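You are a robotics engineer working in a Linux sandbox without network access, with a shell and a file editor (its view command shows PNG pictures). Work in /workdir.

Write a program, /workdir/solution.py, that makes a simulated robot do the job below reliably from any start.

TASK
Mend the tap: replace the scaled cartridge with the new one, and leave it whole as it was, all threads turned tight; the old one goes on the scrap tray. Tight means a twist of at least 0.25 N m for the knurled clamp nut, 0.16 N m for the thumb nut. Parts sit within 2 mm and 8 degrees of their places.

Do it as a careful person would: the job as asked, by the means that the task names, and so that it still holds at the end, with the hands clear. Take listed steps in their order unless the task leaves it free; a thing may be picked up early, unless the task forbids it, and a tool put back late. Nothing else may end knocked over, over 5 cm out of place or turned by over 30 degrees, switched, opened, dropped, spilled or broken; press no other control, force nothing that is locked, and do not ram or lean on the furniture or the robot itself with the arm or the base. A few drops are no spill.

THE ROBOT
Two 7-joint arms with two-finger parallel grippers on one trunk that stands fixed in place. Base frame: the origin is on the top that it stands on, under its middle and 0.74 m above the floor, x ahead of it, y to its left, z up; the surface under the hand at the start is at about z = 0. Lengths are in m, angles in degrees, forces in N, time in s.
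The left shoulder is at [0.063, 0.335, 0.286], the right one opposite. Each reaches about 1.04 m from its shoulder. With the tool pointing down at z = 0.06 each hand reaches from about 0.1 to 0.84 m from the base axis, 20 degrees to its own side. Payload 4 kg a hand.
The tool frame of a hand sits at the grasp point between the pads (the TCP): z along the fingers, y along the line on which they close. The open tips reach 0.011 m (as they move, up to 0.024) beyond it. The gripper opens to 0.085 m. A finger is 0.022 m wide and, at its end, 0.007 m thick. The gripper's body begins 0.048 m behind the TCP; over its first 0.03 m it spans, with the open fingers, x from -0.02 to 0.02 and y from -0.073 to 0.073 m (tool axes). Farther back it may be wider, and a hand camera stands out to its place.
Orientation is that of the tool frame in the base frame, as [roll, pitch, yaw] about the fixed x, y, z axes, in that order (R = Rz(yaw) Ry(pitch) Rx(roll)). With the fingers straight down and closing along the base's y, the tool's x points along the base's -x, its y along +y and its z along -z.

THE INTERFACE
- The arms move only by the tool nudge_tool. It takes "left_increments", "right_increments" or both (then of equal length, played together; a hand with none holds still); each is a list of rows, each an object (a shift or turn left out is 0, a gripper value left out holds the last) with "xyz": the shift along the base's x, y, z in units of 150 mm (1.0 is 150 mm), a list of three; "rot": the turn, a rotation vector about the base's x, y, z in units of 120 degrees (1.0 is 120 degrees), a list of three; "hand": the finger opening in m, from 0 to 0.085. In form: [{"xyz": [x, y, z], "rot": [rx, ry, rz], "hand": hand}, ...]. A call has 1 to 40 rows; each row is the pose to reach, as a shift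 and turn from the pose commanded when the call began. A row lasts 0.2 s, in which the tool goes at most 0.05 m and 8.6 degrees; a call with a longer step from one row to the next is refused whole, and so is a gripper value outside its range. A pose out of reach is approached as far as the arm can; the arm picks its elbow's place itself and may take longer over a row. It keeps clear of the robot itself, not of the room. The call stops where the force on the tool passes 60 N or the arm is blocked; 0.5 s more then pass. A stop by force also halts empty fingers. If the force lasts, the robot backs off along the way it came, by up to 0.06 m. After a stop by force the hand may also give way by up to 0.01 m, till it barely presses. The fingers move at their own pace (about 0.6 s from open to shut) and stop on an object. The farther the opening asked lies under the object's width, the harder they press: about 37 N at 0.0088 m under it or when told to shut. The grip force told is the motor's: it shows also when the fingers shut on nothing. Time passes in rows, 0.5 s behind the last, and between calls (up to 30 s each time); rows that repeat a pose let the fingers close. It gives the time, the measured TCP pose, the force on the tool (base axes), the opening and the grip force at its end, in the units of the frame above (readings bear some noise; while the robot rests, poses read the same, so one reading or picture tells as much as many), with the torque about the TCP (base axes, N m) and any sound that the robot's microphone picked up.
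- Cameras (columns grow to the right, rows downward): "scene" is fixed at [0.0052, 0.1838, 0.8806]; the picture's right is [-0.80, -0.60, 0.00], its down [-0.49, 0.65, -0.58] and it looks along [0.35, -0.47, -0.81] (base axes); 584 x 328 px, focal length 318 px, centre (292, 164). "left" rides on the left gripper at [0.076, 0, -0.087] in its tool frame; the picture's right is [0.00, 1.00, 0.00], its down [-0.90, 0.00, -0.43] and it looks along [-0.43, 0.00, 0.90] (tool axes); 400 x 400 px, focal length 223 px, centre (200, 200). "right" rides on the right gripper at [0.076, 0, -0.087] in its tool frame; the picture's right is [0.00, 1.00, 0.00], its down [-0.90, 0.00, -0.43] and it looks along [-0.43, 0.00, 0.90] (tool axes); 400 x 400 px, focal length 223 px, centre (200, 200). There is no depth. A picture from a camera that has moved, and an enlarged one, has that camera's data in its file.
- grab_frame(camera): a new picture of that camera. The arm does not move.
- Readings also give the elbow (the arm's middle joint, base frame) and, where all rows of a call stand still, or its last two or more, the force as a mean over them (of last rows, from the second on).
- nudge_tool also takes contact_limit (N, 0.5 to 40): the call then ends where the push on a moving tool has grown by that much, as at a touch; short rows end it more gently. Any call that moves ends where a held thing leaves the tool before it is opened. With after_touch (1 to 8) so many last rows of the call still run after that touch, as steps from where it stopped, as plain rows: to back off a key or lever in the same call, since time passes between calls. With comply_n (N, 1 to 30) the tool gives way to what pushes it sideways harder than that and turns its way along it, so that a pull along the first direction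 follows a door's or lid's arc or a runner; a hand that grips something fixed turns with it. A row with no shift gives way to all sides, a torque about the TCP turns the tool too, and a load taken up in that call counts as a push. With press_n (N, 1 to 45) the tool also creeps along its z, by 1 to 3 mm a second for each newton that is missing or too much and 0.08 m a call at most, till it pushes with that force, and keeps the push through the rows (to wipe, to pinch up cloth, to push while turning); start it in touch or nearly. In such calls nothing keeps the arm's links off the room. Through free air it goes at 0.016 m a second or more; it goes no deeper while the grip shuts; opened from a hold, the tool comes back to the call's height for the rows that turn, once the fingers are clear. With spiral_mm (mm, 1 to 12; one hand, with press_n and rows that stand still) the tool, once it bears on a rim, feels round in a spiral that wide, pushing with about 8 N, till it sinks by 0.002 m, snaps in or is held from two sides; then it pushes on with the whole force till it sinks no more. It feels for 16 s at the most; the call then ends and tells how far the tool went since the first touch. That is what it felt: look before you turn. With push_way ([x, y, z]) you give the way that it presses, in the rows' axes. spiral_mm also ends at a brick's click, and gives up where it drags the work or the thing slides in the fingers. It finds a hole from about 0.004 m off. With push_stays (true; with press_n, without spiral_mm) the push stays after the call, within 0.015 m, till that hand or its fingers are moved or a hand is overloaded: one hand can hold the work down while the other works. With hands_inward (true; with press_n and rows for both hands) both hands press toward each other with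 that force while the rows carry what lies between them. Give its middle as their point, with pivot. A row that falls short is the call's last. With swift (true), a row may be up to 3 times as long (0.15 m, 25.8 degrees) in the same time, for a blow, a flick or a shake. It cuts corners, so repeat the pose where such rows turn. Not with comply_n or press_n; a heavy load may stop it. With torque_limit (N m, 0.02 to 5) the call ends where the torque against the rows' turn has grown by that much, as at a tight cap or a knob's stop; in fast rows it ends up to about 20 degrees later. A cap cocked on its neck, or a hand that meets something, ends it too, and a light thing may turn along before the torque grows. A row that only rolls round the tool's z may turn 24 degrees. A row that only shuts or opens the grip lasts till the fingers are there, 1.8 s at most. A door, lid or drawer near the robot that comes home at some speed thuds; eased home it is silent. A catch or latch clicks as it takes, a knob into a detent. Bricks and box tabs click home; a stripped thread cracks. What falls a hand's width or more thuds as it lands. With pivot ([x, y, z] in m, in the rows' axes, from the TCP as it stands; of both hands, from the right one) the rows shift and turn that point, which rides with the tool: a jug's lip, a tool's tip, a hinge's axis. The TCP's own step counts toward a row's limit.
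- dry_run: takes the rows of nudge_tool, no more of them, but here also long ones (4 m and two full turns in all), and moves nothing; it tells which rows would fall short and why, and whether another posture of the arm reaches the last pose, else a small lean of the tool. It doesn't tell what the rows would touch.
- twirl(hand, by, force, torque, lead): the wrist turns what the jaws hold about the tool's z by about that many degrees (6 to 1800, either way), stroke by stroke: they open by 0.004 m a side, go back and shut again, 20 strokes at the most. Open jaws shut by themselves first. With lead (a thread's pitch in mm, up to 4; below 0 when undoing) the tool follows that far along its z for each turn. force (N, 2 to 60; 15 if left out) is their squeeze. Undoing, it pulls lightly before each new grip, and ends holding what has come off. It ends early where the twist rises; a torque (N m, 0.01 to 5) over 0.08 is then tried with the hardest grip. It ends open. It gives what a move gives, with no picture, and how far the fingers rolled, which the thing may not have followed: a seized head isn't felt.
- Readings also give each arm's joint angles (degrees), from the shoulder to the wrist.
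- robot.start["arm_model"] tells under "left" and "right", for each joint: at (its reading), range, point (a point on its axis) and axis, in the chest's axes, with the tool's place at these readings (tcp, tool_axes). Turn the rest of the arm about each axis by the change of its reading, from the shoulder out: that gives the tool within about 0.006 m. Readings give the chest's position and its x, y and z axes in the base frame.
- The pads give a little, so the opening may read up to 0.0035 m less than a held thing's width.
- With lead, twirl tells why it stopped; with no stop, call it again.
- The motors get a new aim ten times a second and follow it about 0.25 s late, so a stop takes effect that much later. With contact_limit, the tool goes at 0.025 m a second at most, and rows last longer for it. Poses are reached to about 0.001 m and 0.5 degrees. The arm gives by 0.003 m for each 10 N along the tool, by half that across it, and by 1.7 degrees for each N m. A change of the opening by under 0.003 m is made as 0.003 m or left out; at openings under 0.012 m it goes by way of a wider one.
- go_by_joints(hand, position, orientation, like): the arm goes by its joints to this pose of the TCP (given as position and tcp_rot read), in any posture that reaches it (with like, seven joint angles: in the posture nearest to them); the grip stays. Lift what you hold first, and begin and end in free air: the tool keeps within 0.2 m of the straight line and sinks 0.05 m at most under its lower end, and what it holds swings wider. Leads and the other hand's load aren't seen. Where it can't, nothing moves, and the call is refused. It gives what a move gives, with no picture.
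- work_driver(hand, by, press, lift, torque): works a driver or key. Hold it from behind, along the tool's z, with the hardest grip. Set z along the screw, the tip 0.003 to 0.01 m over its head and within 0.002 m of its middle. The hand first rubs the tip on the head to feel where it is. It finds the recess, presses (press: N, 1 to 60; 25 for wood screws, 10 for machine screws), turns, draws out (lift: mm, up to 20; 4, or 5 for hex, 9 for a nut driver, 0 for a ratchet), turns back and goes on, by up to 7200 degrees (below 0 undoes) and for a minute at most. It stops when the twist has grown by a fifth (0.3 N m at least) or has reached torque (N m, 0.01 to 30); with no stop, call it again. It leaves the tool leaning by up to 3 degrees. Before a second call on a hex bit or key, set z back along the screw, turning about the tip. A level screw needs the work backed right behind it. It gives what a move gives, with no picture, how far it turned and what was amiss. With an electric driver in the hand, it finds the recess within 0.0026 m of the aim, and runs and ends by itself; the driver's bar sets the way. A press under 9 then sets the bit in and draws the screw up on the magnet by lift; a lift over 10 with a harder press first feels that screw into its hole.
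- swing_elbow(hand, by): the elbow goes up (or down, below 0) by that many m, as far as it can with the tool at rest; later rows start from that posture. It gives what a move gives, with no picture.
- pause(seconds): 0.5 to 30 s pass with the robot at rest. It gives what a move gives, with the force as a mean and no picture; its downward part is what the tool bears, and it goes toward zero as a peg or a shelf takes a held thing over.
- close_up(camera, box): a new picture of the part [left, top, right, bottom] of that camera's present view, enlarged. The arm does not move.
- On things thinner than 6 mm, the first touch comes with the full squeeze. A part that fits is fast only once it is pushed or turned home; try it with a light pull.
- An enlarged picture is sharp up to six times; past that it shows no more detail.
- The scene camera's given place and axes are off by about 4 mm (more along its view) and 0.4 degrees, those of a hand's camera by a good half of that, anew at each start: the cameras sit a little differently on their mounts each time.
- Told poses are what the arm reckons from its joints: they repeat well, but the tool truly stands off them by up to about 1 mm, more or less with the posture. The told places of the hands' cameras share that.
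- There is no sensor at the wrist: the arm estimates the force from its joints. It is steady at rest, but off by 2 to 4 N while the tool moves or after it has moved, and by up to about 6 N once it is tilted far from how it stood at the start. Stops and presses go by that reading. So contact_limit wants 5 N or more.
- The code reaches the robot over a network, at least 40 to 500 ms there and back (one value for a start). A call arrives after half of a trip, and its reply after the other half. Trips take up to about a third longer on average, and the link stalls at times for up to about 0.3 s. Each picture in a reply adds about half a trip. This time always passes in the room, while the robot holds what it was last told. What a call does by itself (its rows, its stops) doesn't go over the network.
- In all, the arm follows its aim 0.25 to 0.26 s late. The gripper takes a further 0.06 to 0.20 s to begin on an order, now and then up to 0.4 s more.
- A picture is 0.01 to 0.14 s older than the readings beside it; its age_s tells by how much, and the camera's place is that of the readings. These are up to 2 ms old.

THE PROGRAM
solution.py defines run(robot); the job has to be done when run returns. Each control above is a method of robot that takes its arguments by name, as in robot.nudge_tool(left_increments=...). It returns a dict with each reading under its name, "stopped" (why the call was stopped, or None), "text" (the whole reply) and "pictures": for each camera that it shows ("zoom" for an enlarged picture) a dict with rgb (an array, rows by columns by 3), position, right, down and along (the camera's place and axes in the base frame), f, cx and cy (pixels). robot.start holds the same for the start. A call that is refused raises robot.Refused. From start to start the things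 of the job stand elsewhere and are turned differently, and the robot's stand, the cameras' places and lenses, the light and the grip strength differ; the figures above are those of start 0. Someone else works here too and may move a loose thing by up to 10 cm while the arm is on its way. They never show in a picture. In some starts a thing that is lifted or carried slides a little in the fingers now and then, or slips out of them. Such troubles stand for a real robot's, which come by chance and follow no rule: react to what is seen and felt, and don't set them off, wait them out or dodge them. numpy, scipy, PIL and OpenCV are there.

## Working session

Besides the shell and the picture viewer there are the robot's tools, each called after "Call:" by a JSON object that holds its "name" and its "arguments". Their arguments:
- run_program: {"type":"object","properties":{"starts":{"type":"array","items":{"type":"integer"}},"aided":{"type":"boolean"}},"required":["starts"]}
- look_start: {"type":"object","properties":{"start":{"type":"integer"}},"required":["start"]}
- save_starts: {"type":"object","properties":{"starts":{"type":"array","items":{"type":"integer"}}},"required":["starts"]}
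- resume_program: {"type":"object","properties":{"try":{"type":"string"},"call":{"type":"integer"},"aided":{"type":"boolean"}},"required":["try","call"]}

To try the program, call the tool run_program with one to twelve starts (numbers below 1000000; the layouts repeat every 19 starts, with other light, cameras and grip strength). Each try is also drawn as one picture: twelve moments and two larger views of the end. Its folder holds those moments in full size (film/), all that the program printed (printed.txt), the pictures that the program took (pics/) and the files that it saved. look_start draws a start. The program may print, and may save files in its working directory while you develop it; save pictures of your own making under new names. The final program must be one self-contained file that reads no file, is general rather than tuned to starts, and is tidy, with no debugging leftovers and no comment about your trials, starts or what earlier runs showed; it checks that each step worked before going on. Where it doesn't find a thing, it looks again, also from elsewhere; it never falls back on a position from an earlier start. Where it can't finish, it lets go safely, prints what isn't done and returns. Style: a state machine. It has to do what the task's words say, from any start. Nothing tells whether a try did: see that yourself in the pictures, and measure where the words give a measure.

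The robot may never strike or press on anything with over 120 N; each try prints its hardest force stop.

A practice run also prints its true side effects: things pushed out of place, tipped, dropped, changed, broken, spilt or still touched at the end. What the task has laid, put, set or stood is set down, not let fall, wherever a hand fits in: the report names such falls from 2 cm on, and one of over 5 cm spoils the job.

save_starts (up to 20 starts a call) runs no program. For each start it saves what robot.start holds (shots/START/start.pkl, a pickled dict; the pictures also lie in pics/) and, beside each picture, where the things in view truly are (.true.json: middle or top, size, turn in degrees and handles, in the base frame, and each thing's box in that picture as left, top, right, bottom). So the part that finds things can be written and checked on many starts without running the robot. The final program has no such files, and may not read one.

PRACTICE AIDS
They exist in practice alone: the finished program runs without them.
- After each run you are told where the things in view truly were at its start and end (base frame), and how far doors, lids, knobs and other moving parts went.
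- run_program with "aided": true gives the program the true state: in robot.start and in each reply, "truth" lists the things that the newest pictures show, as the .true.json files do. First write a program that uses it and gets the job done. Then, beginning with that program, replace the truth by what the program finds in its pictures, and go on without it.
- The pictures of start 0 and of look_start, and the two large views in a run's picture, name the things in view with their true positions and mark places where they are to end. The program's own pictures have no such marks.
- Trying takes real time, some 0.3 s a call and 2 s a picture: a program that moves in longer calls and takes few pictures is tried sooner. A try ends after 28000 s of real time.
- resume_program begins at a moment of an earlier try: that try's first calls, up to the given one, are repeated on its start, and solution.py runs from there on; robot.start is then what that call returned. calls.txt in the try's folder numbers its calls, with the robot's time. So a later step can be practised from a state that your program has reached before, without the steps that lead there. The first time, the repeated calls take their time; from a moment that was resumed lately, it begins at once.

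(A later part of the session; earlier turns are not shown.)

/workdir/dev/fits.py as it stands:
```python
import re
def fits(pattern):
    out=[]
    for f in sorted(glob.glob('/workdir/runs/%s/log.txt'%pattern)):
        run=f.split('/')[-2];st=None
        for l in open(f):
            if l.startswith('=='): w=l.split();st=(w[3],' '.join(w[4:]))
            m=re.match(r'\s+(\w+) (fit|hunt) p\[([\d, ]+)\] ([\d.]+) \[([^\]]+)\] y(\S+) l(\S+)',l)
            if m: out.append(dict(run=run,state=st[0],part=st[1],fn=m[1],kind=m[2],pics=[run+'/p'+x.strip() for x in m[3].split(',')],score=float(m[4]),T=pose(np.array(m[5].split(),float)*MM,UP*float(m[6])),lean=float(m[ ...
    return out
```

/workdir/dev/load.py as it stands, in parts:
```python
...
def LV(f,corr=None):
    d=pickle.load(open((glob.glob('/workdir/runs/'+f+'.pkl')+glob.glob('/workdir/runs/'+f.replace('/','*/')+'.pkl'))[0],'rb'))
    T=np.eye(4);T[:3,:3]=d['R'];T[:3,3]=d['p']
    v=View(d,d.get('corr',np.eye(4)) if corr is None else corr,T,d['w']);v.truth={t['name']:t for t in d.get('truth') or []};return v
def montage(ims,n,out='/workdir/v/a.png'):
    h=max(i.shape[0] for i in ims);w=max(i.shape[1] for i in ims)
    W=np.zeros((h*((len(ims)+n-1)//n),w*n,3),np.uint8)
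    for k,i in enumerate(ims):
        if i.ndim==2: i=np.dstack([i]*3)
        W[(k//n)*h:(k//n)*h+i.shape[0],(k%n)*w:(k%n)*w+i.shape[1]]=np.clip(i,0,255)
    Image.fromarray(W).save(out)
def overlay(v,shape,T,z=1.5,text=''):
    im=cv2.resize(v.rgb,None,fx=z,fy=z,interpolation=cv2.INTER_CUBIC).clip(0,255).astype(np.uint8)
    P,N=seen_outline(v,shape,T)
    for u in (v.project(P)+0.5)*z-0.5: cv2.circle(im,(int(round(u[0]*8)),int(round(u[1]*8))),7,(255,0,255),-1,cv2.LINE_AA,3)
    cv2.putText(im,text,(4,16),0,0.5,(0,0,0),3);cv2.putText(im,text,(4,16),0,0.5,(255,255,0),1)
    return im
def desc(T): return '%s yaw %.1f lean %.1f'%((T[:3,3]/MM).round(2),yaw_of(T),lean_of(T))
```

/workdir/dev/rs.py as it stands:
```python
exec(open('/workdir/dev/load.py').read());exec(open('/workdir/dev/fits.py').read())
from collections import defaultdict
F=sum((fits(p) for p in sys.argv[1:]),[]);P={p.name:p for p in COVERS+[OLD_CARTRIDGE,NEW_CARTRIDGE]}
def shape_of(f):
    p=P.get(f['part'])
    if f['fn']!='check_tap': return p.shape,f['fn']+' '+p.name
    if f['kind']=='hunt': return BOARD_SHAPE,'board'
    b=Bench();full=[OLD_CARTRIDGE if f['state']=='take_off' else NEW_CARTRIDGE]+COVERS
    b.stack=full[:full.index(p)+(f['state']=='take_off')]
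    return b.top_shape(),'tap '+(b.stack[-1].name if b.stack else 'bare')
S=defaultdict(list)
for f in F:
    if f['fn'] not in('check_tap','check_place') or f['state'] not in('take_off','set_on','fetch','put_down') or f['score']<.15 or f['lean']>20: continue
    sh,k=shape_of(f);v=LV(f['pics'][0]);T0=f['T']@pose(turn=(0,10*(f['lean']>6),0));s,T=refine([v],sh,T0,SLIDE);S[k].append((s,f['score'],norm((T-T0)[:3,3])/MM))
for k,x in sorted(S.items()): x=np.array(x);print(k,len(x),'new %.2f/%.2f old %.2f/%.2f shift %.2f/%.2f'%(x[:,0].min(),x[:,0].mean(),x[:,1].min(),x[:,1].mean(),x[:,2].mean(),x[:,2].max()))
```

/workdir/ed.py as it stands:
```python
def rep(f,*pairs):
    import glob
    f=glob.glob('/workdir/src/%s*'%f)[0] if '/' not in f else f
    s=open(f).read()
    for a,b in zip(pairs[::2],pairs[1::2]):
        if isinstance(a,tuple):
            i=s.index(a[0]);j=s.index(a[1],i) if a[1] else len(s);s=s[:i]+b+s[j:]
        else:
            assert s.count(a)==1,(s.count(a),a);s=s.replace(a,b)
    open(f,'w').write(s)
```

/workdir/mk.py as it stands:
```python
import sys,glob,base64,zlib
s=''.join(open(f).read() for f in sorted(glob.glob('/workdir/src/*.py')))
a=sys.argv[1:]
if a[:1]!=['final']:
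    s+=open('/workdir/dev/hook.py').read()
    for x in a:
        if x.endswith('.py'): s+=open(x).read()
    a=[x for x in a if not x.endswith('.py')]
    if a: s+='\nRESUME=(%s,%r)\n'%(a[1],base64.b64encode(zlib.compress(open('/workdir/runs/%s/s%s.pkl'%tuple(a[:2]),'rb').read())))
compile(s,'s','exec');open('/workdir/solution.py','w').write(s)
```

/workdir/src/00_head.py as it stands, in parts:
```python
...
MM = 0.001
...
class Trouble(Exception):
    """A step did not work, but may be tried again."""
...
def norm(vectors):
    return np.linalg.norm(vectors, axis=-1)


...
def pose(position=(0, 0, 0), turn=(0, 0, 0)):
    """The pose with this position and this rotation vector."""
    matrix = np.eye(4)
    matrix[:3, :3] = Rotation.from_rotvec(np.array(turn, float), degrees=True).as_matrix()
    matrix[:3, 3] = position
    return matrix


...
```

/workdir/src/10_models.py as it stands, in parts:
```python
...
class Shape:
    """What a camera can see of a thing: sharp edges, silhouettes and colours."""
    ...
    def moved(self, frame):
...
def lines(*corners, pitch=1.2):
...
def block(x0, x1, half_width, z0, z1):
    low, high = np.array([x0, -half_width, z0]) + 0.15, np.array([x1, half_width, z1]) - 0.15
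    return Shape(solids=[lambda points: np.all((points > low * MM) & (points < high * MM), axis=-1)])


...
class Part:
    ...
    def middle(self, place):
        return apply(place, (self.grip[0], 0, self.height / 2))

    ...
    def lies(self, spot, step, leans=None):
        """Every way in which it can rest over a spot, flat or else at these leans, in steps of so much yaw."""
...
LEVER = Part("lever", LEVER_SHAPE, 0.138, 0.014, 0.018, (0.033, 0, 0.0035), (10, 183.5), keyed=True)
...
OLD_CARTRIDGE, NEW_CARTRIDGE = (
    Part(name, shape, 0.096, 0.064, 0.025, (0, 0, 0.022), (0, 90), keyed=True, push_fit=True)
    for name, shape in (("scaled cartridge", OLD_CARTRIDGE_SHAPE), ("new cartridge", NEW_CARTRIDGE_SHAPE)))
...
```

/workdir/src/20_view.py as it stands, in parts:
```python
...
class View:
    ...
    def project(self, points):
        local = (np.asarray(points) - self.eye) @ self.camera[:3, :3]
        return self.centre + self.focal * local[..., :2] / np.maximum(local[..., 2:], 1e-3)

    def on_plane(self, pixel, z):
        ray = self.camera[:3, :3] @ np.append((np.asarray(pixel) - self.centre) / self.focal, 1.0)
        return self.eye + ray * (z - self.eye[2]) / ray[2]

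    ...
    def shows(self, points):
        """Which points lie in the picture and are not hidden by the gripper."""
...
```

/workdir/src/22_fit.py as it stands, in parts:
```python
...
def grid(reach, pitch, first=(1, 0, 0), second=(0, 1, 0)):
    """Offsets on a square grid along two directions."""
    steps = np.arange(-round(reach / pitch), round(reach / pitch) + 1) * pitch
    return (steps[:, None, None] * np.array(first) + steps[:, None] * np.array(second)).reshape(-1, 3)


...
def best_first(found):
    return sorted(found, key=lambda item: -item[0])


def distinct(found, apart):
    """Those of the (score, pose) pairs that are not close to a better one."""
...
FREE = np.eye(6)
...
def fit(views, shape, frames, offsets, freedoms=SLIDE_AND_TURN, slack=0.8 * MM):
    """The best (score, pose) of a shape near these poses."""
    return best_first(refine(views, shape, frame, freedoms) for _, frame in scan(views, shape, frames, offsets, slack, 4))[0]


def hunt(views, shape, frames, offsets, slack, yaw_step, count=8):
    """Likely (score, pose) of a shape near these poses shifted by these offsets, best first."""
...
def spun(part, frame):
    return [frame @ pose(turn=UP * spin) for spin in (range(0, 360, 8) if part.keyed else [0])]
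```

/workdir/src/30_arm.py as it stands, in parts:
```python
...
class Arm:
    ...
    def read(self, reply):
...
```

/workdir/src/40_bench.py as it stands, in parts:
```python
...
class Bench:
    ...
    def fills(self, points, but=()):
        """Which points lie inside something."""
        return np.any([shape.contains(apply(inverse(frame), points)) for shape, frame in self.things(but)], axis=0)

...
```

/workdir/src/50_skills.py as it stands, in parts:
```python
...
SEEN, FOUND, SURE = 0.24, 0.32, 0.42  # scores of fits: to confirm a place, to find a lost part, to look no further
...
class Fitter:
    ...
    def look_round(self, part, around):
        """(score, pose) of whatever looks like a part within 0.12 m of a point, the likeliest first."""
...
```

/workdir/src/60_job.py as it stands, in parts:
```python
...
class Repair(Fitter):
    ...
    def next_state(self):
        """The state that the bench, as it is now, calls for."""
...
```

View /workdir/v/a.png

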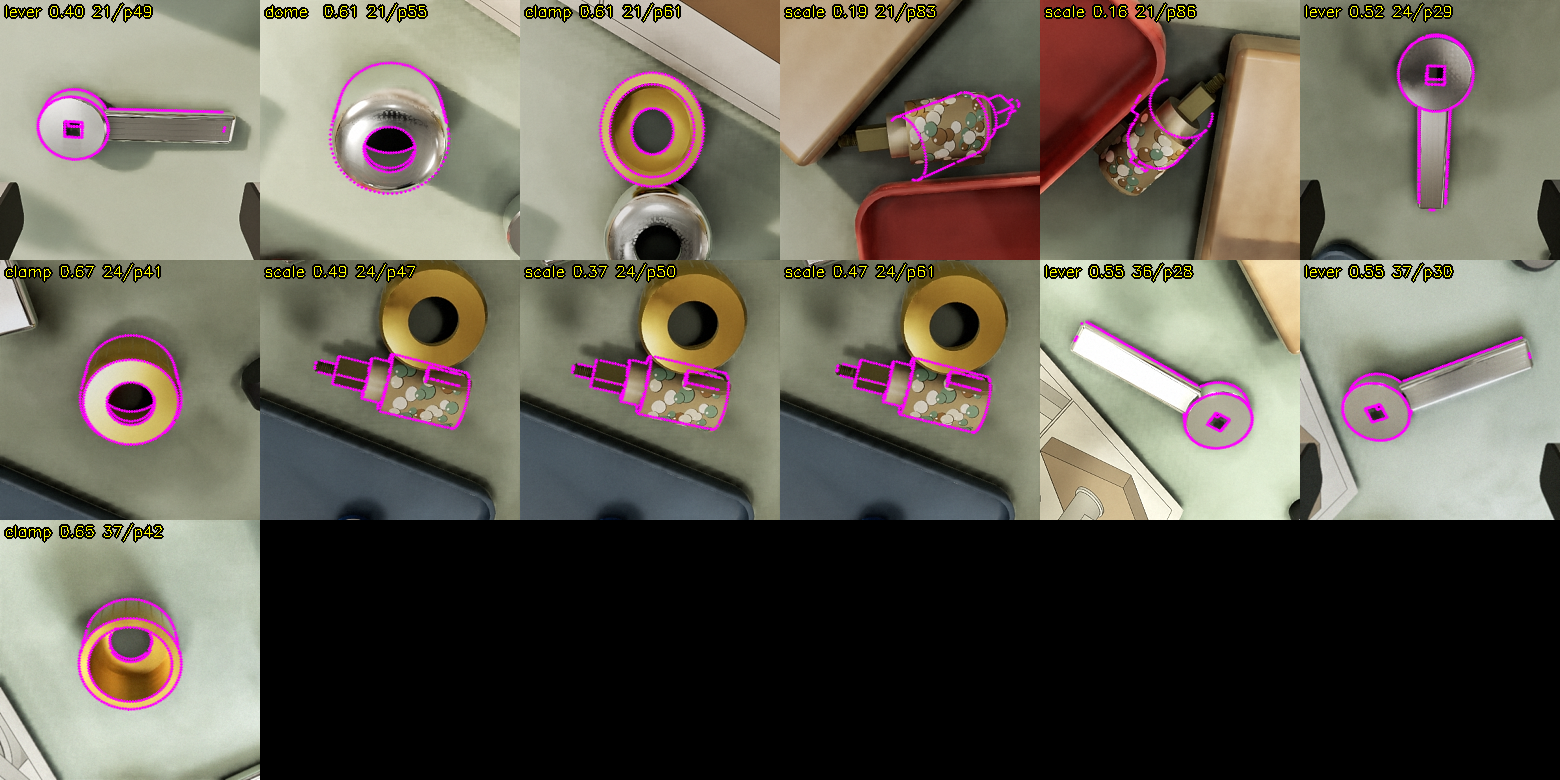

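```bash
cd /workdir && cat > /tmp/f.py <<'EOF'
exec(open('/workdir/dev/load.py').read())
ims=[]
for pics,c in ((['030_start21/p83','030_start21/p84'],None),(['030_start21/p86','030_start21/p87'],None),(['030_start14/p243','030_start14/p244'],None),(['030_start25/p49','030_start25/p50'],None)):
    V=[LV(x) for x in pics];spot=V[0].on_plane((200,200),0.012)*(1,1,0);p=OLD_CARTRIDGE
    for slack,pitch,step,n in ((2,3,12,8),(2,3,12,30),(1.3,2,10,12)):
        R=hunt(V,p.shape,p.lies(spot,step),grid(.024,pitch*MM),slack*MM,step,n);s,T=fit(V,p.shape,spun(p,R[0][1]),grid(MM,MM),FREE[[0,1,2,5]])
        print(pics[0],slack,n,'%.2f %.2f'%(R[0][0],s),desc(T))
    ims.append(overlay(V[0],p.shape,T,1))
v=LV('030_start14/p136');c=v.on_plane((200,200),0);sp=c+grid(.12,4*MM);sp=sp[v.shows(sp)];t=np.array([.307,.183,.015])
base=LEVER.shape
low=(lines((19,-9,-6.5),(91,-9,-6.5))+lines((19,9,-6.5),(91,9,-6.5))).moved(pose((0,0,0.0114),(0,-6,0)))
for sh in (base,base+low):
    L=distinct(hunt([v],sh,LEVER.lies(c,15),sp-c,2.5*MM,15,12),.03)
    print([('%.2f'%s,int(norm(LEVER.middle(T)-t)/MM)) for s,T in L[:4]])
    spot=t*(1,1,0);s,T=hunt([v],sh,LEVER.lies(spot,6),grid(.02,2*MM),1.5*MM,6,12)[0];print(s,desc(T))
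    u=v.project(t).astype(int);im=overlay(v,sh,T,3);ims.append(im[u[1]*3-200:u[1]*3+200,u[0]*3-200:u[0]*3+200])
im=cv2.resize(v.rgb,None,fx=3,fy=3,interpolation=cv2.INTER_CUBIC);ims.append(im[u[1]*3-200:u[1]*3+200,u[0]*3-200:u[0]*3+200])
montage(ims,4)
EOF
python /tmp/f.py
```

```text
030_start21/p83 2 8 0.25 0.51 [228.85 127.67  12.1 ] yaw 177.8 lean 90.0
030_start21/p83 2 30 0.25 0.51 [228.85 127.67  12.1 ] yaw 177.8 lean 90.0
030_start21/p83 1.3 12 0.23 0.51 [228.83 127.66  12.08] yaw 177.8 lean 90.0
030_start21/p86 2 8 0.25 0.41 [228.61 127.91  13.48] yaw 178.2 lean 90.0
030_start21/p86 2 30 0.25 0.41 [228.61 127.91  13.48] yaw 178.2 lean 90.0
030_start21/p86 1.3 12 0.27 0.40 [228.44 127.89  13.96] yaw 90.2 lean 90.0
030_start14/p243 2 8 0.13 0.15 [315.04  66.32  15.53] yaw -91.8 lean 90.0
030_start14/p243 2 30 0.14 0.15 [315.01  66.32  15.55] yaw -91.8 lean 90.0
030_start14/p243 1.3 12 0.16 0.21 [315.81  63.59  15.39] yaw -99.4 lean 90.0
030_start25/p49 2 8 0.23 0.27 [329.7  171.22  13.81] yaw 48.2 lean 90.0
030_start25/p49 2 30 0.24 0.27 [329.8  171.31  14.05] yaw 48.1 lean 90.0
030_start25/p49 1.3 12 0.23 0.27 [329.7  171.22  13.81] yaw 48.2 lean 90.0
[('0.18', 196), ('0.17', 188), ('0.13', 169)]
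0.31422894348605845 [343.99 172.23  19.4 ] yaw 172.3 lean 90.0
[('0.39', 5), ('0.30', 104), ('0.18', 191), ('0.18', 170)]
0.3814110691494519 [344.16 172.64  19.4 ] yaw 173.9 lean 90.0
```

View /workdir/v/a.png

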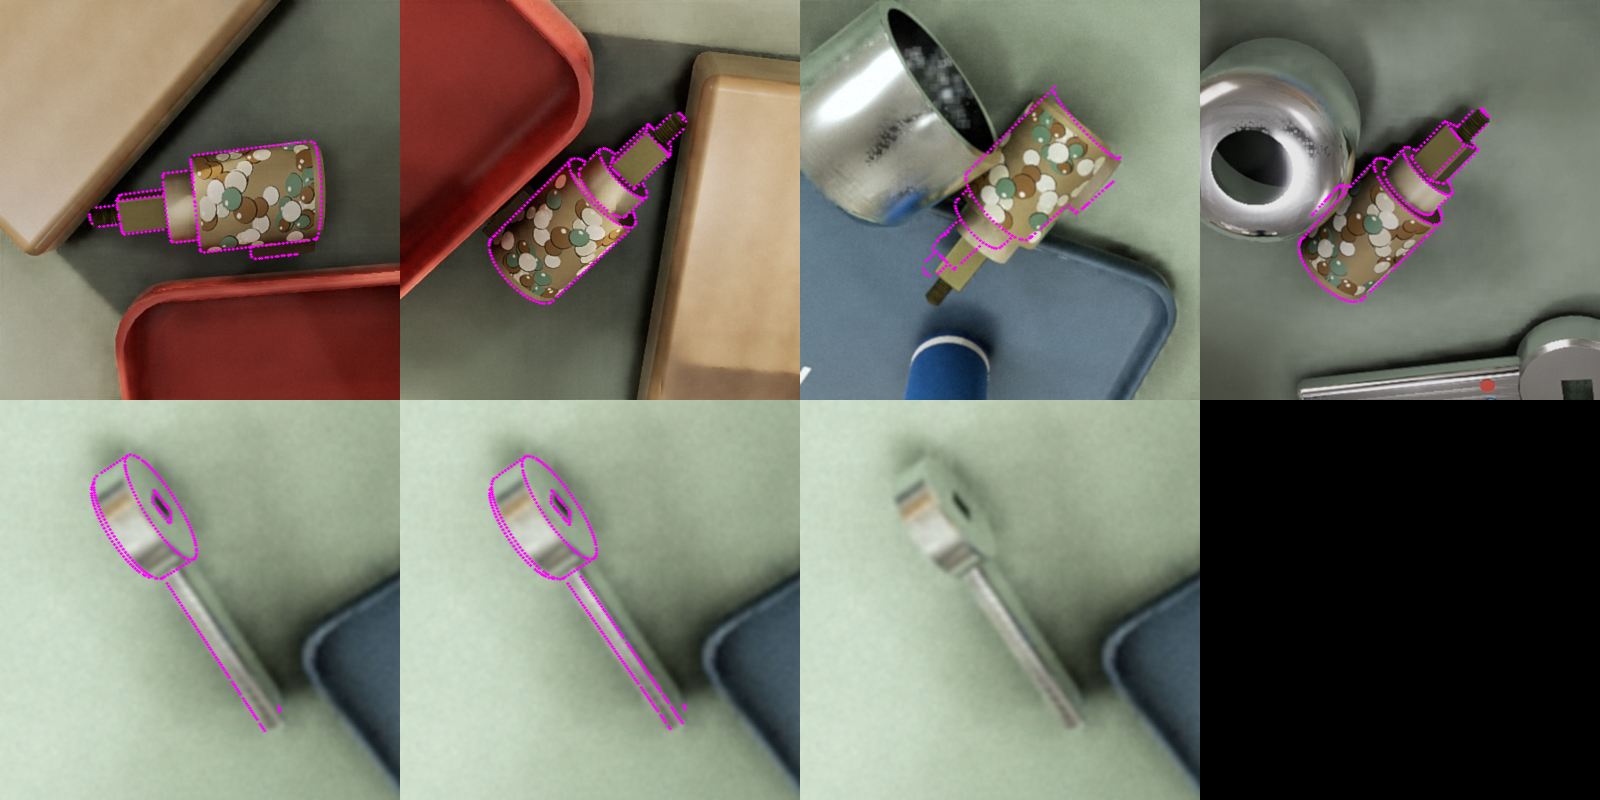

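```bash
cd /workdir && python dev/rs.py '027*' | grep -i lever; cat > /tmp/e.py <<'EOF'
import sys; sys.path.insert(0,'/workdir')
from ed import rep
rep('10',
("HANDLE = (block(17", "LEVER_SHAPE ="),
'''HANDLE = (block(17, 92, 8.5, -8, 0) + lines((92.5, -7, -1), (92.5, 7, -1)) + lines((91, -2, -8), (91, 2, -8))
          + sum((lines((19, y, z), (91, y, z)) for y, z in product((-9, 9), (-1.5, -6.5))), Shape())
          ).moved(pose((0, 0, 0.0114), (0, -6, 0)))
''')
EOF
python /tmp/e.py; python dev/rs.py '027*' | grep -i lever; cat dev/g1.py
```

```text
check_place lever 22 new 0.52/0.56 old 0.51/0.56 shift 0.07/0.15
tap lever 22 new 0.32/0.43 old 0.32/0.42 shift 0.07/0.55
check_place lever 22 new 0.51/0.56 old 0.51/0.56 shift 0.08/0.15
tap lever 22 new 0.33/0.44 old 0.32/0.42 shift 0.08/0.57
exec(open('/workdir/dev/load.py').read())
import re,types
from collections import defaultdict
from multiprocessing import Pool
P={p.name:p for p in COVERS+[OLD_CARTRIDGE,NEW_CARTRIDGE]};C=[]
for f in sorted(glob.glob('/workdir/runs/%s/log.txt'%sys.argv[1])):
    run=f.split('/')[-2]
    for l in open(f):
        if l.startswith('=='): w=l.split();st=(w[3],' '.join(w[4:]))
        m=re.match(r'\s+check_grip fit p\[(\d+)',l)
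        if m: n=m[1]
        m=re.match(r'\s+grip \[([^\]]+)\] pitch (\S+) spin (\S+)',l)
        if m and not(run.endswith('t11') and int(n)>42): C.append((run+'/p'+n,st,shifted(pose(turn=(0,-float(m[2]),0))@FLIP@pose(turn=UP*float(m[3])),np.array(m[1].split(),float)*MM)))
_fit=fit
def one(c):
    v=LV(c[0]);R=[]
    globals()['fit']=lambda *a,**k:(R.append(_fit(*a,**k)),R[-1])[1]
    s=types.SimpleNamespace(held=P[c[1][1]],grip=c[2],arm=types.SimpleNamespace(tool=v.tool,look=lambda *a:v))
    Fitter.check_grip(s)
    return [np.r_[sc,((inverse(v.tool)@T)-c[2])[:3,3]/MM,upright_tilt(inverse(v.tool)@T)-upright_tilt(c[2])] for sc,T in R]
D=defaultdict(list)
for c,r in zip(C,Pool(8).map(one,C)):
    D[c[1]].append(r)
    if r[-1][0]>1.15*r[0][0]: print(c[0],c[1],r[0].round(2),r[-1].round(2))
for k,x in sorted(D.items()):
    x=np.array(x);print(k,len(x),'\n   un',x[:,0].mean(0).round(2),x[:,0].std(0).round(2),'min',x[:,0,0].min().round(2),' sl',np.median(x[:,-1],0).round(2),x[:,-1].std(0).round(2))
```

```bash
cd /workdir && cat > /tmp/e.py <<'EOF'
import sys; sys.path.insert(0,'/workdir')
from ed import rep
rep('50',
"if score > FOUND and not self.bench.fills(part.middle(place)):", "if not self.bench.fills(part.middle(place)):")
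rep('60',
("        found = []\n        for score, place in (sighting", "        del self.missing[part]\n        return self.next_state()\n\n    # ---- taking"),
'''        best = 0, None
        for sighting in (sighting for spot in spots for sighting in self.look_round(part, spot)):
            best = best_first([best, sighting])[0]
            if best[0] > SURE:
                break
        if best[0] < max(FOUND - 0.03 * attempt, SEEN):
            bench.charted = False
            raise Trouble("it was not found")
        bench.places[part] = best[1]
''')
EOF
python /tmp/e.py; python mk.py
```

```text
(no output)
```

Call:
{"name": "run_program", "arguments": {"starts": [100,101,102,103,104,105,106,107,108,109,110,111]}}

```text
start 100: the program ran to its end; ended at 1067 s after 574 calls; force stops 0; side effects: none; picture: runs/033_start100/film.png
truly, at the start (base frame, m): new cartridge middle [0.218, 0.07, 0.036], turned -90.0 degrees; tap lever middle [0.221, -0.09, 0.149], turned -90.0 degrees; dome cover middle [0.258, -0.09, 0.12], turned -90.0 degrees; thumb nut middle [0.258, -0.09, 0.159], turned -90.0 degrees; scrap tray middle [0.257, -0.253, 0.014], turned -152.0 degrees; yellow whale t-shirt middle [0.554, -0.497, 0.033], its own corners (two of the hem, then the upper outer ends) [[0.643, -0.462, 0.013], [0.56, -0.457, 0.002], [0.477, -0.429, 0.004], [0.59, -0.589, 0.001]], the middle of its top edge [0.473, -0.535, 0.006], 21% lying open; mixer tap leaflet middle [0.505, -0.158, 0.133], turned -91.0 degrees; spare mixer tap middle [0.241, -0.09, 0.058], turned -90.0 degrees
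truly, at the end (base frame, m): tap lever middle [0.221, -0.089, 0.149], turned -92.0 degrees; dome cover middle [0.259, -0.09, 0.12], turned 81.0 degrees; thumb nut middle [0.259, -0.09, 0.159], turned 69.0 degrees; scaled cartridge middle [0.262, -0.272, 0.036], turned -16.0 degrees; scrap tray middle [0.257, -0.253, 0.014], turned -152.0 degrees
#92 search (new cartridge): it was not found
The tap is mended.

start 101: the program ran to its end; ended at 1079 s after 558 calls; force stops 0; side effects: none; picture: runs/033_start101/film.png
truly, at the start (base frame, m): new cartridge middle [0.244, -0.027, 0.036], turned -96.0 degrees; tap lever middle [0.22, -0.19, 0.149], turned -90.0 degrees; dome cover middle [0.258, -0.19, 0.12], turned -90.0 degrees; thumb nut middle [0.258, -0.19, 0.159], turned -90.0 degrees; scrap tray middle [0.213, -0.444, 0.014], turned 9.0 degrees; mixer tap leaflet middle [0.502, -0.239, 0.133], turned -81.0 degrees; yellow whale t-shirt middle [0.554, -0.597, 0.033], its own corners (two of the hem, then the upper outer ends) [[0.642, -0.562, 0.013], [0.56, -0.557, 0.002], [0.477, -0.529, 0.004], [0.589, -0.689, 0.001]], the middle of its top edge [0.473, -0.635, 0.006], 21% lying open; folded blue t-shirt middle [0.544, 0.194, 0.03], turned 91.0 degrees; folded grey t-shirt middle [0.548, 0.201, 0.01], turned 89.0 degrees; blue spares tray middle [0.248, -0.007, 0.006], turned -96.0 degrees; spare mixer tap middle [0.24, -0.19, 0.058], turned -90.0 degrees
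truly, at the end (base frame, m): tap lever middle [0.222, -0.187, 0.149], turned -91.0 degrees; dome cover middle [0.259, -0.188, 0.12], turned 90.0 degrees; thumb nut middle [0.259, -0.188, 0.159], turned 54.0 degrees; scaled cartridge middle [0.208, -0.445, 0.036], turned -137.0 degrees; scrap tray middle [0.213, -0.445, 0.014], turned 9.0 degrees
#85 search (new cartridge): it was not found
The tap is mended.

start 102: the program ran to its end; ended at 1052 s after 558 calls; force stops 0; side effects: none; picture: runs/033_start102/film.png
truly, at the start (base frame, m): new cartridge middle [0.232, 0.368, 0.036], turned -98.0 degrees; tap lever middle [0.22, 0.21, 0.149], turned -90.0 degrees; dome cover middle [0.258, 0.21, 0.12], turned -90.0 degrees; thumb nut middle [0.258, 0.21, 0.159], turned -90.0 degrees; scrap tray middle [0.187, -0.004, 0.014], turned 171.0 degrees; mixer tap leaflet middle [0.565, 0.18, 0.133], turned -87.0 degrees; spare mixer tap middle [0.24, 0.21, 0.058], turned -90.0 degrees; folded blue t-shirt middle [0.544, 0.594, 0.03], turned 91.0 degrees; yellow whale t-shirt middle [0.554, -0.197, 0.033], its own corners (two of the hem, then the upper outer ends) [[0.642, -0.162, 0.013], [0.56, -0.157, 0.002], [0.477, -0.129, 0.004], [0.589, -0.289, 0.001]], the middle of its top edge [0.473, -0.235, 0.006], 21% lying open; folded grey t-shirt middle [0.548, 0.601, 0.01], turned 89.0 degrees; blue spares tray middle [0.237, 0.388, 0.006], turned -98.0 degrees
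truly, at the end (base frame, m): new cartridge middle [0.257, 0.21, 0.128], turned -90.0 degrees; tap lever middle [0.222, 0.209, 0.149], turned -90.0 degrees; dome cover middle [0.259, 0.21, 0.12], turned 177.0 degrees; thumb nut middle [0.259, 0.21, 0.159], turned 64.0 degrees; scaled cartridge middle [0.191, -0.004, 0.036], turned 129.0 degrees; scrap tray middle [0.187, -0.004, 0.014], turned 171.0 degrees; blue spares tray middle [0.237, 0.388, 0.006], turned -98.0 degrees
#80 search (new cartridge): it was not found
The tap is mended.

start 103: the program ran to its end; ended at 1044 s after 528 calls; force stops 0; side effects: none; picture: runs/033_start103/film.png
truly, at the start (base frame, m): new cartridge middle [0.183, 0.017, 0.036], turned -92.0 degrees; tap lever middle [0.17, -0.14, 0.149], turned -90.0 degrees; dome cover middle [0.208, -0.14, 0.12], turned -90.0 degrees; thumb nut middle [0.208, -0.14, 0.159], turned -90.0 degrees; scrap tray middle [0.193, -0.36, 0.014], turned 72.0 degrees; mixer tap leaflet middle [0.491, -0.192, 0.133], turned -96.0 degrees; spare mixer tap middle [0.19, -0.14, 0.058], turned -90.0 degrees; yellow whale t-shirt middle [0.504, -0.547, 0.033], its own corners (two of the hem, then the upper outer ends) [[0.592, -0.512, 0.013], [0.51, -0.507, 0.002], [0.427, -0.479, 0.004], [0.539, -0.639, 0.001]], the middle of its top edge [0.423, -0.585, 0.006], 21% lying open; blue spares tray middle [0.186, 0.036, 0.006], turned -92.0 degrees; folded blue t-shirt middle [0.494, 0.244, 0.03], turned 91.0 degrees
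truly, at the end (base frame, m): tap lever middle [0.171, -0.14, 0.149], turned -91.0 degrees; dome cover middle [0.208, -0.14, 0.12], turned 102.0 degrees; thumb nut middle [0.208, -0.14, 0.159], turned -171.0 degrees; scaled cartridge middle [0.203, -0.343, 0.036], turned 45.0 degrees; scrap tray middle [0.193, -0.36, 0.014], turned 72.0 degrees
#71 search (new cartridge): it was not found
The tap is mended.

start 104: the program ran to its end; ended at 1134 s after 546 calls; force stops 0; side effects: none; picture: runs/033_start104/film.png
truly, at the start (base frame, m): new cartridge middle [0.247, 0.058, 0.036], turned -87.0 degrees; tap lever middle [0.221, -0.09, 0.149], turned -90.0 degrees; dome cover middle [0.258, -0.09, 0.12], turned -90.0 degrees; thumb nut middle [0.258, -0.09, 0.159], turned -90.0 degrees; scrap tray middle [0.199, -0.277, 0.014], turned 126.0 degrees; mixer tap leaflet middle [0.565, -0.096, 0.133], turned -91.0 degrees; yellow whale t-shirt middle [0.554, -0.497, 0.033], its own corners (two of the hem, then the upper outer ends) [[0.643, -0.462, 0.013], [0.56, -0.457, 0.002], [0.477, -0.429, 0.004], [0.59, -0.589, 0.001]], the middle of its top edge [0.473, -0.535, 0.006], 21% lying open; spare mixer tap middle [0.241, -0.09, 0.058], turned -90.0 degrees; folded blue t-shirt middle [0.544, 0.294, 0.03], turned 91.0 degrees; blue spares tray middle [0.247, 0.078, 0.006], turned -87.0 degrees
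truly, at the end (base frame, m): tap lever middle [0.221, -0.089, 0.149], turned -90.0 degrees; dome cover middle [0.258, -0.089, 0.12], turned 104.0 degrees; thumb nut middle [0.258, -0.089, 0.159], turned 56.0 degrees; scaled cartridge middle [0.203, -0.279, 0.036], turned 124.0 degrees; scrap tray middle [0.199, -0.277, 0.014], turned 126.0 degrees
#85 search (new cartridge): it was not found
The tap is mended.

start 105: the program ran to its end; ended at 1099 s after 558 calls; force stops 0; side effects: none; picture: runs/033_start105/film.png
truly, at the start (base frame, m): new cartridge middle [0.221, 0.058, 0.036], turned -89.0 degrees; tap lever middle [0.22, -0.09, 0.149], turned -90.0 degrees; dome cover middle [0.258, -0.09, 0.12], turned -90.0 degrees; thumb nut middle [0.258, -0.09, 0.159], turned -90.0 degrees; scrap tray middle [0.261, -0.284, 0.014], turned -87.0 degrees; mixer tap leaflet middle [0.511, -0.103, 0.133], turned -81.0 degrees; folded blue t-shirt middle [0.544, 0.294, 0.03], turned 91.0 degrees; yellow whale t-shirt middle [0.554, -0.497, 0.033], its own corners (two of the hem, then the upper outer ends) [[0.642, -0.462, 0.013], [0.56, -0.457, 0.002], [0.477, -0.429, 0.004], [0.589, -0.589, 0.001]], the middle of its top edge [0.473, -0.535, 0.006], 21% lying open; folded grey t-shirt middle [0.548, 0.301, 0.01], turned 89.0 degrees; spare mixer tap middle [0.24, -0.09, 0.058], turned -90.0 degrees
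truly, at the end (base frame, m): tap lever middle [0.222, -0.088, 0.149], turned -91.0 degrees; dome cover middle [0.259, -0.088, 0.12], turned 82.0 degrees; thumb nut middle [0.259, -0.088, 0.159], turned 61.0 degrees; scaled cartridge middle [0.262, -0.287, 0.036], turned 106.0 degrees; scrap tray middle [0.261, -0.284, 0.014], turned -87.0 degrees
#97 search (new cartridge): it was not found
The tap is mended.

start 106: the program ran to its end; ended at 1249 s after 675 calls; force stops 0; side effects: none; picture: runs/033_start106/film.png
truly, at the start (base frame, m): new cartridge middle [0.218, -0.03, 0.036], turned -90.0 degrees; tap lever middle [0.221, -0.19, 0.149], turned -90.0 degrees; dome cover middle [0.258, -0.19, 0.12], turned -90.0 degrees; thumb nut middle [0.258, -0.19, 0.159], turned -90.0 degrees; scrap tray middle [0.201, -0.442, 0.014], turned -39.0 degrees; mixer tap leaflet middle [0.521, -0.176, 0.133], turned -106.0 degrees; yellow whale t-shirt middle [0.554, -0.597, 0.033], its own corners (two of the hem, then the upper outer ends) [[0.643, -0.562, 0.013], [0.56, -0.557, 0.002], [0.477, -0.529, 0.004], [0.59, -0.689, 0.001]], the middle of its top edge [0.473, -0.635, 0.006], 21% lying open
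truly, at the end (base frame, m): tap lever middle [0.221, -0.189, 0.149], turned -90.0 degrees; dome cover middle [0.259, -0.189, 0.12], turned 100.0 degrees; thumb nut middle [0.259, -0.189, 0.159], turned 69.0 degrees; scaled cartridge middle [0.202, -0.44, 0.036], turned -40.0 degrees; scrap tray middle [0.201, -0.442, 0.014], turned -39.0 degrees
#99 search (new cartridge): it was not found
#226 take_off (dome cover): it slipped out of the fingers
The tap is mended.

start 107: the program ran to its end; ended at 1188 s after 557 calls; force stops 0; side effects: none; picture: runs/033_start107/film.png
truly, at the start (base frame, m): new cartridge middle [0.188, 0.022, 0.036], turned -83.0 degrees; tap lever middle [0.17, -0.14, 0.149], turned -90.0 degrees; dome cover middle [0.208, -0.14, 0.12], turned -90.0 degrees; thumb nut middle [0.208, -0.14, 0.159], turned -90.0 degrees; scrap tray middle [0.208, -0.353, 0.014], turned 126.0 degrees; mixer tap leaflet middle [0.51, -0.129, 0.133], turned -95.0 degrees; yellow whale t-shirt middle [0.504, -0.547, 0.033], its own corners (two of the hem, then the upper outer ends) [[0.592, -0.512, 0.013], [0.51, -0.507, 0.002], [0.427, -0.479, 0.004], [0.539, -0.639, 0.001]], the middle of its top edge [0.423, -0.585, 0.006], 21% lying open; folded blue t-shirt middle [0.494, 0.244, 0.03], turned 91.0 degrees; folded grey t-shirt middle [0.498, 0.251, 0.01], turned 89.0 degrees
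truly, at the end (base frame, m): tap lever middle [0.171, -0.138, 0.149], turned -90.0 degrees; dome cover middle [0.208, -0.138, 0.12], turned 96.0 degrees; thumb nut middle [0.208, -0.138, 0.159], turned -174.0 degrees; scaled cartridge middle [0.208, -0.354, 0.036], turned -153.0 degrees; scrap tray middle [0.208, -0.353, 0.014], turned 126.0 degrees
#70 search (new cartridge): it was not found
#347 fetch (clamp nut): it slipped out of the fingers
The tap is mended.

start 108: the program ran to its end; ended at 1795 s after 696 calls; force stops 0; side effects: none; picture: runs/033_start108/film.png
truly, at the start (base frame, m): new cartridge middle [0.224, 0.074, 0.036], turned -85.0 degrees; tap lever middle [0.221, -0.09, 0.149], turned -90.0 degrees; dome cover middle [0.258, -0.09, 0.12], turned -90.0 degrees; thumb nut middle [0.258, -0.09, 0.159], turned -90.0 degrees; scrap tray middle [0.266, -0.301, 0.014], turned 65.0 degrees; mixer tap leaflet middle [0.514, -0.173, 0.133], turned -82.0 degrees; spare mixer tap middle [0.241, -0.09, 0.058], turned -90.0 degrees; folded blue t-shirt middle [0.544, 0.294, 0.03], turned 91.0 degrees; yellow whale t-shirt middle [0.554, -0.497, 0.033], its own corners (two of the hem, then the upper outer ends) [[0.643, -0.462, 0.013], [0.56, -0.457, 0.002], [0.477, -0.429, 0.004], [0.59, -0.589, 0.001]], the middle of its top edge [0.473, -0.535, 0.006], 21% lying open; folded grey t-shirt middle [0.548, 0.302, 0.01], turned 89.0 degrees
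truly, at the end (base frame, m): tap lever middle [0.223, -0.088, 0.149], turned -90.0 degrees; dome cover middle [0.26, -0.087, 0.12], turned 73.0 degrees; thumb nut middle [0.26, -0.087, 0.159], turned 61.0 degrees; scaled cartridge middle [0.268, -0.304, 0.036], turned 63.0 degrees; scrap tray middle [0.266, -0.301, 0.014], turned 65.0 degrees
#90 search (new cartridge): it was not found
#277 take_off (clamp nut): it slipped out of the fingers
#451 fasten (clamp nut): it does not get tight
The tap is mended.

start 109: the program ran to its end; ended at 1072 s after 572 calls; force stops 0; side effects: none; picture: runs/033_start109/film.png
truly, at the start (base frame, m): new cartridge middle [0.218, 0.07, 0.036], turned -90.0 degrees; tap lever middle [0.221, -0.09, 0.149], turned -90.0 degrees; dome cover middle [0.258, -0.09, 0.12], turned -90.0 degrees; thumb nut middle [0.258, -0.09, 0.159], turned -90.0 degrees; scrap tray middle [0.206, -0.341, 0.014], turned 83.0 degrees; mixer tap leaflet middle [0.507, -0.074, 0.133], turned -101.0 degrees; yellow whale t-shirt middle [0.554, -0.497, 0.033], its own corners (two of the hem, then the upper outer ends) [[0.643, -0.462, 0.013], [0.56, -0.457, 0.002], [0.477, -0.429, 0.004], [0.59, -0.589, 0.001]], the middle of its top edge [0.473, -0.535, 0.006], 21% lying open; folded blue t-shirt middle [0.544, 0.294, 0.03], turned 91.0 degrees; folded grey t-shirt middle [0.548, 0.302, 0.01], turned 89.0 degrees; spare mixer tap middle [0.241, -0.09, 0.058], turned -90.0 degrees
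truly, at the end (base frame, m): tap lever middle [0.221, -0.09, 0.149], turned -90.0 degrees; dome cover middle [0.259, -0.09, 0.12], turned -27.0 degrees; thumb nut middle [0.259, -0.09, 0.159], turned -162.0 degrees; scaled cartridge middle [0.208, -0.346, 0.036], turned -23.0 degrees; scrap tray middle [0.206, -0.341, 0.014], turned 83.0 degrees
#92 search (new cartridge): it was not found
#503 fetch (thumb nut): it is not where it was
The tap is mended.

start 110: the program ran to its end; ended at 1161 s after 576 calls; force stops 0; side effects: none; picture: runs/033_start110/film.png
truly, at the start (base frame, m): new cartridge middle [0.236, 0.069, 0.036], turned -98.0 degrees; tap lever middle [0.22, -0.09, 0.149], turned -90.0 degrees; dome cover middle [0.258, -0.09, 0.12], turned -90.0 degrees; thumb nut middle [0.258, -0.09, 0.159], turned -90.0 degrees; scrap tray middle [0.218, -0.333, 0.014], turned 40.0 degrees; mixer tap leaflet middle [0.56, -0.048, 0.133], turned -88.0 degrees; yellow whale t-shirt middle [0.554, -0.497, 0.033], its own corners (two of the hem, then the upper outer ends) [[0.642, -0.462, 0.013], [0.56, -0.457, 0.002], [0.477, -0.429, 0.004], [0.589, -0.589, 0.001]], the middle of its top edge [0.473, -0.535, 0.006], 21% lying open; folded blue t-shirt middle [0.544, 0.294, 0.03], turned 91.0 degrees; spare mixer tap middle [0.24, -0.09, 0.058], turned -90.0 degrees; folded grey t-shirt middle [0.548, 0.301, 0.01], turned 89.0 degrees
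truly, at the end (base frame, m): tap lever middle [0.221, -0.088, 0.149], turned -94.0 degrees; dome cover middle [0.259, -0.09, 0.12], turned 83.0 degrees; thumb nut middle [0.259, -0.09, 0.159], turned -177.0 degrees; scaled cartridge middle [0.218, -0.339, 0.036], turned 38.0 degrees; scrap tray middle [0.218, -0.333, 0.014], turned 40.0 degrees
#81 search (new cartridge): it was not found
#497 fetch (thumb nut): the fingers did not close on it
The tap is mended.

start 111: the program ran to its end; ended at 1025 s after 555 calls; force stops 0; side effects: none; picture: runs/033_start111/film.png
truly, at the start (base frame, m): new cartridge middle [0.173, -0.038, 0.036], turned -97.0 degrees; tap lever middle [0.17, -0.19, 0.149], turned -90.0 degrees; dome cover middle [0.208, -0.19, 0.12], turned -90.0 degrees; thumb nut middle [0.208, -0.19, 0.159], turned -90.0 degrees; scrap tray middle [0.204, -0.371, 0.014], turned 161.0 degrees; mixer tap leaflet middle [0.464, -0.228, 0.133], turned -82.0 degrees; yellow whale t-shirt middle [0.504, -0.597, 0.033], its own corners (two of the hem, then the upper outer ends) [[0.592, -0.562, 0.013], [0.51, -0.557, 0.002], [0.427, -0.529, 0.004], [0.539, -0.689, 0.001]], the middle of its top edge [0.423, -0.635, 0.006], 21% lying open; folded blue t-shirt middle [0.494, 0.194, 0.03], turned 91.0 degrees; folded grey t-shirt middle [0.498, 0.201, 0.01], turned 89.0 degrees
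truly, at the end (base frame, m): new cartridge middle [0.207, -0.189, 0.128], turned -90.0 degrees; tap lever middle [0.301, 0.153, 0.007], turned -127.0 degrees; knurled clamp nut middle [0.209, -0.189, 0.12], turned -56.0 degrees; dome cover middle [0.209, -0.189, 0.12], turned 100.0 degrees; thumb nut middle [0.33, 0.055, 0.007], turned 140.0 degrees; scaled cartridge middle [0.204, -0.369, 0.036], turned -133.0 degrees; scrap tray middle [0.204, -0.371, 0.014], turned 161.0 degrees
#79 search (new cartridge): it was not found
#449 fetch (lever): it is not where it was
#541 tip_lever_over (lever): the hand cannot get at it
#543 tip_lever_over (lever): the hand cannot get at it
#545 tip_lever_over (lever): the hand cannot get at it
#547 tip_lever_over (lever): the hand cannot get at it
#549 tip_lever_over (lever): the hand cannot get at it
Not done: fit the lever; fit the thumb nut
```

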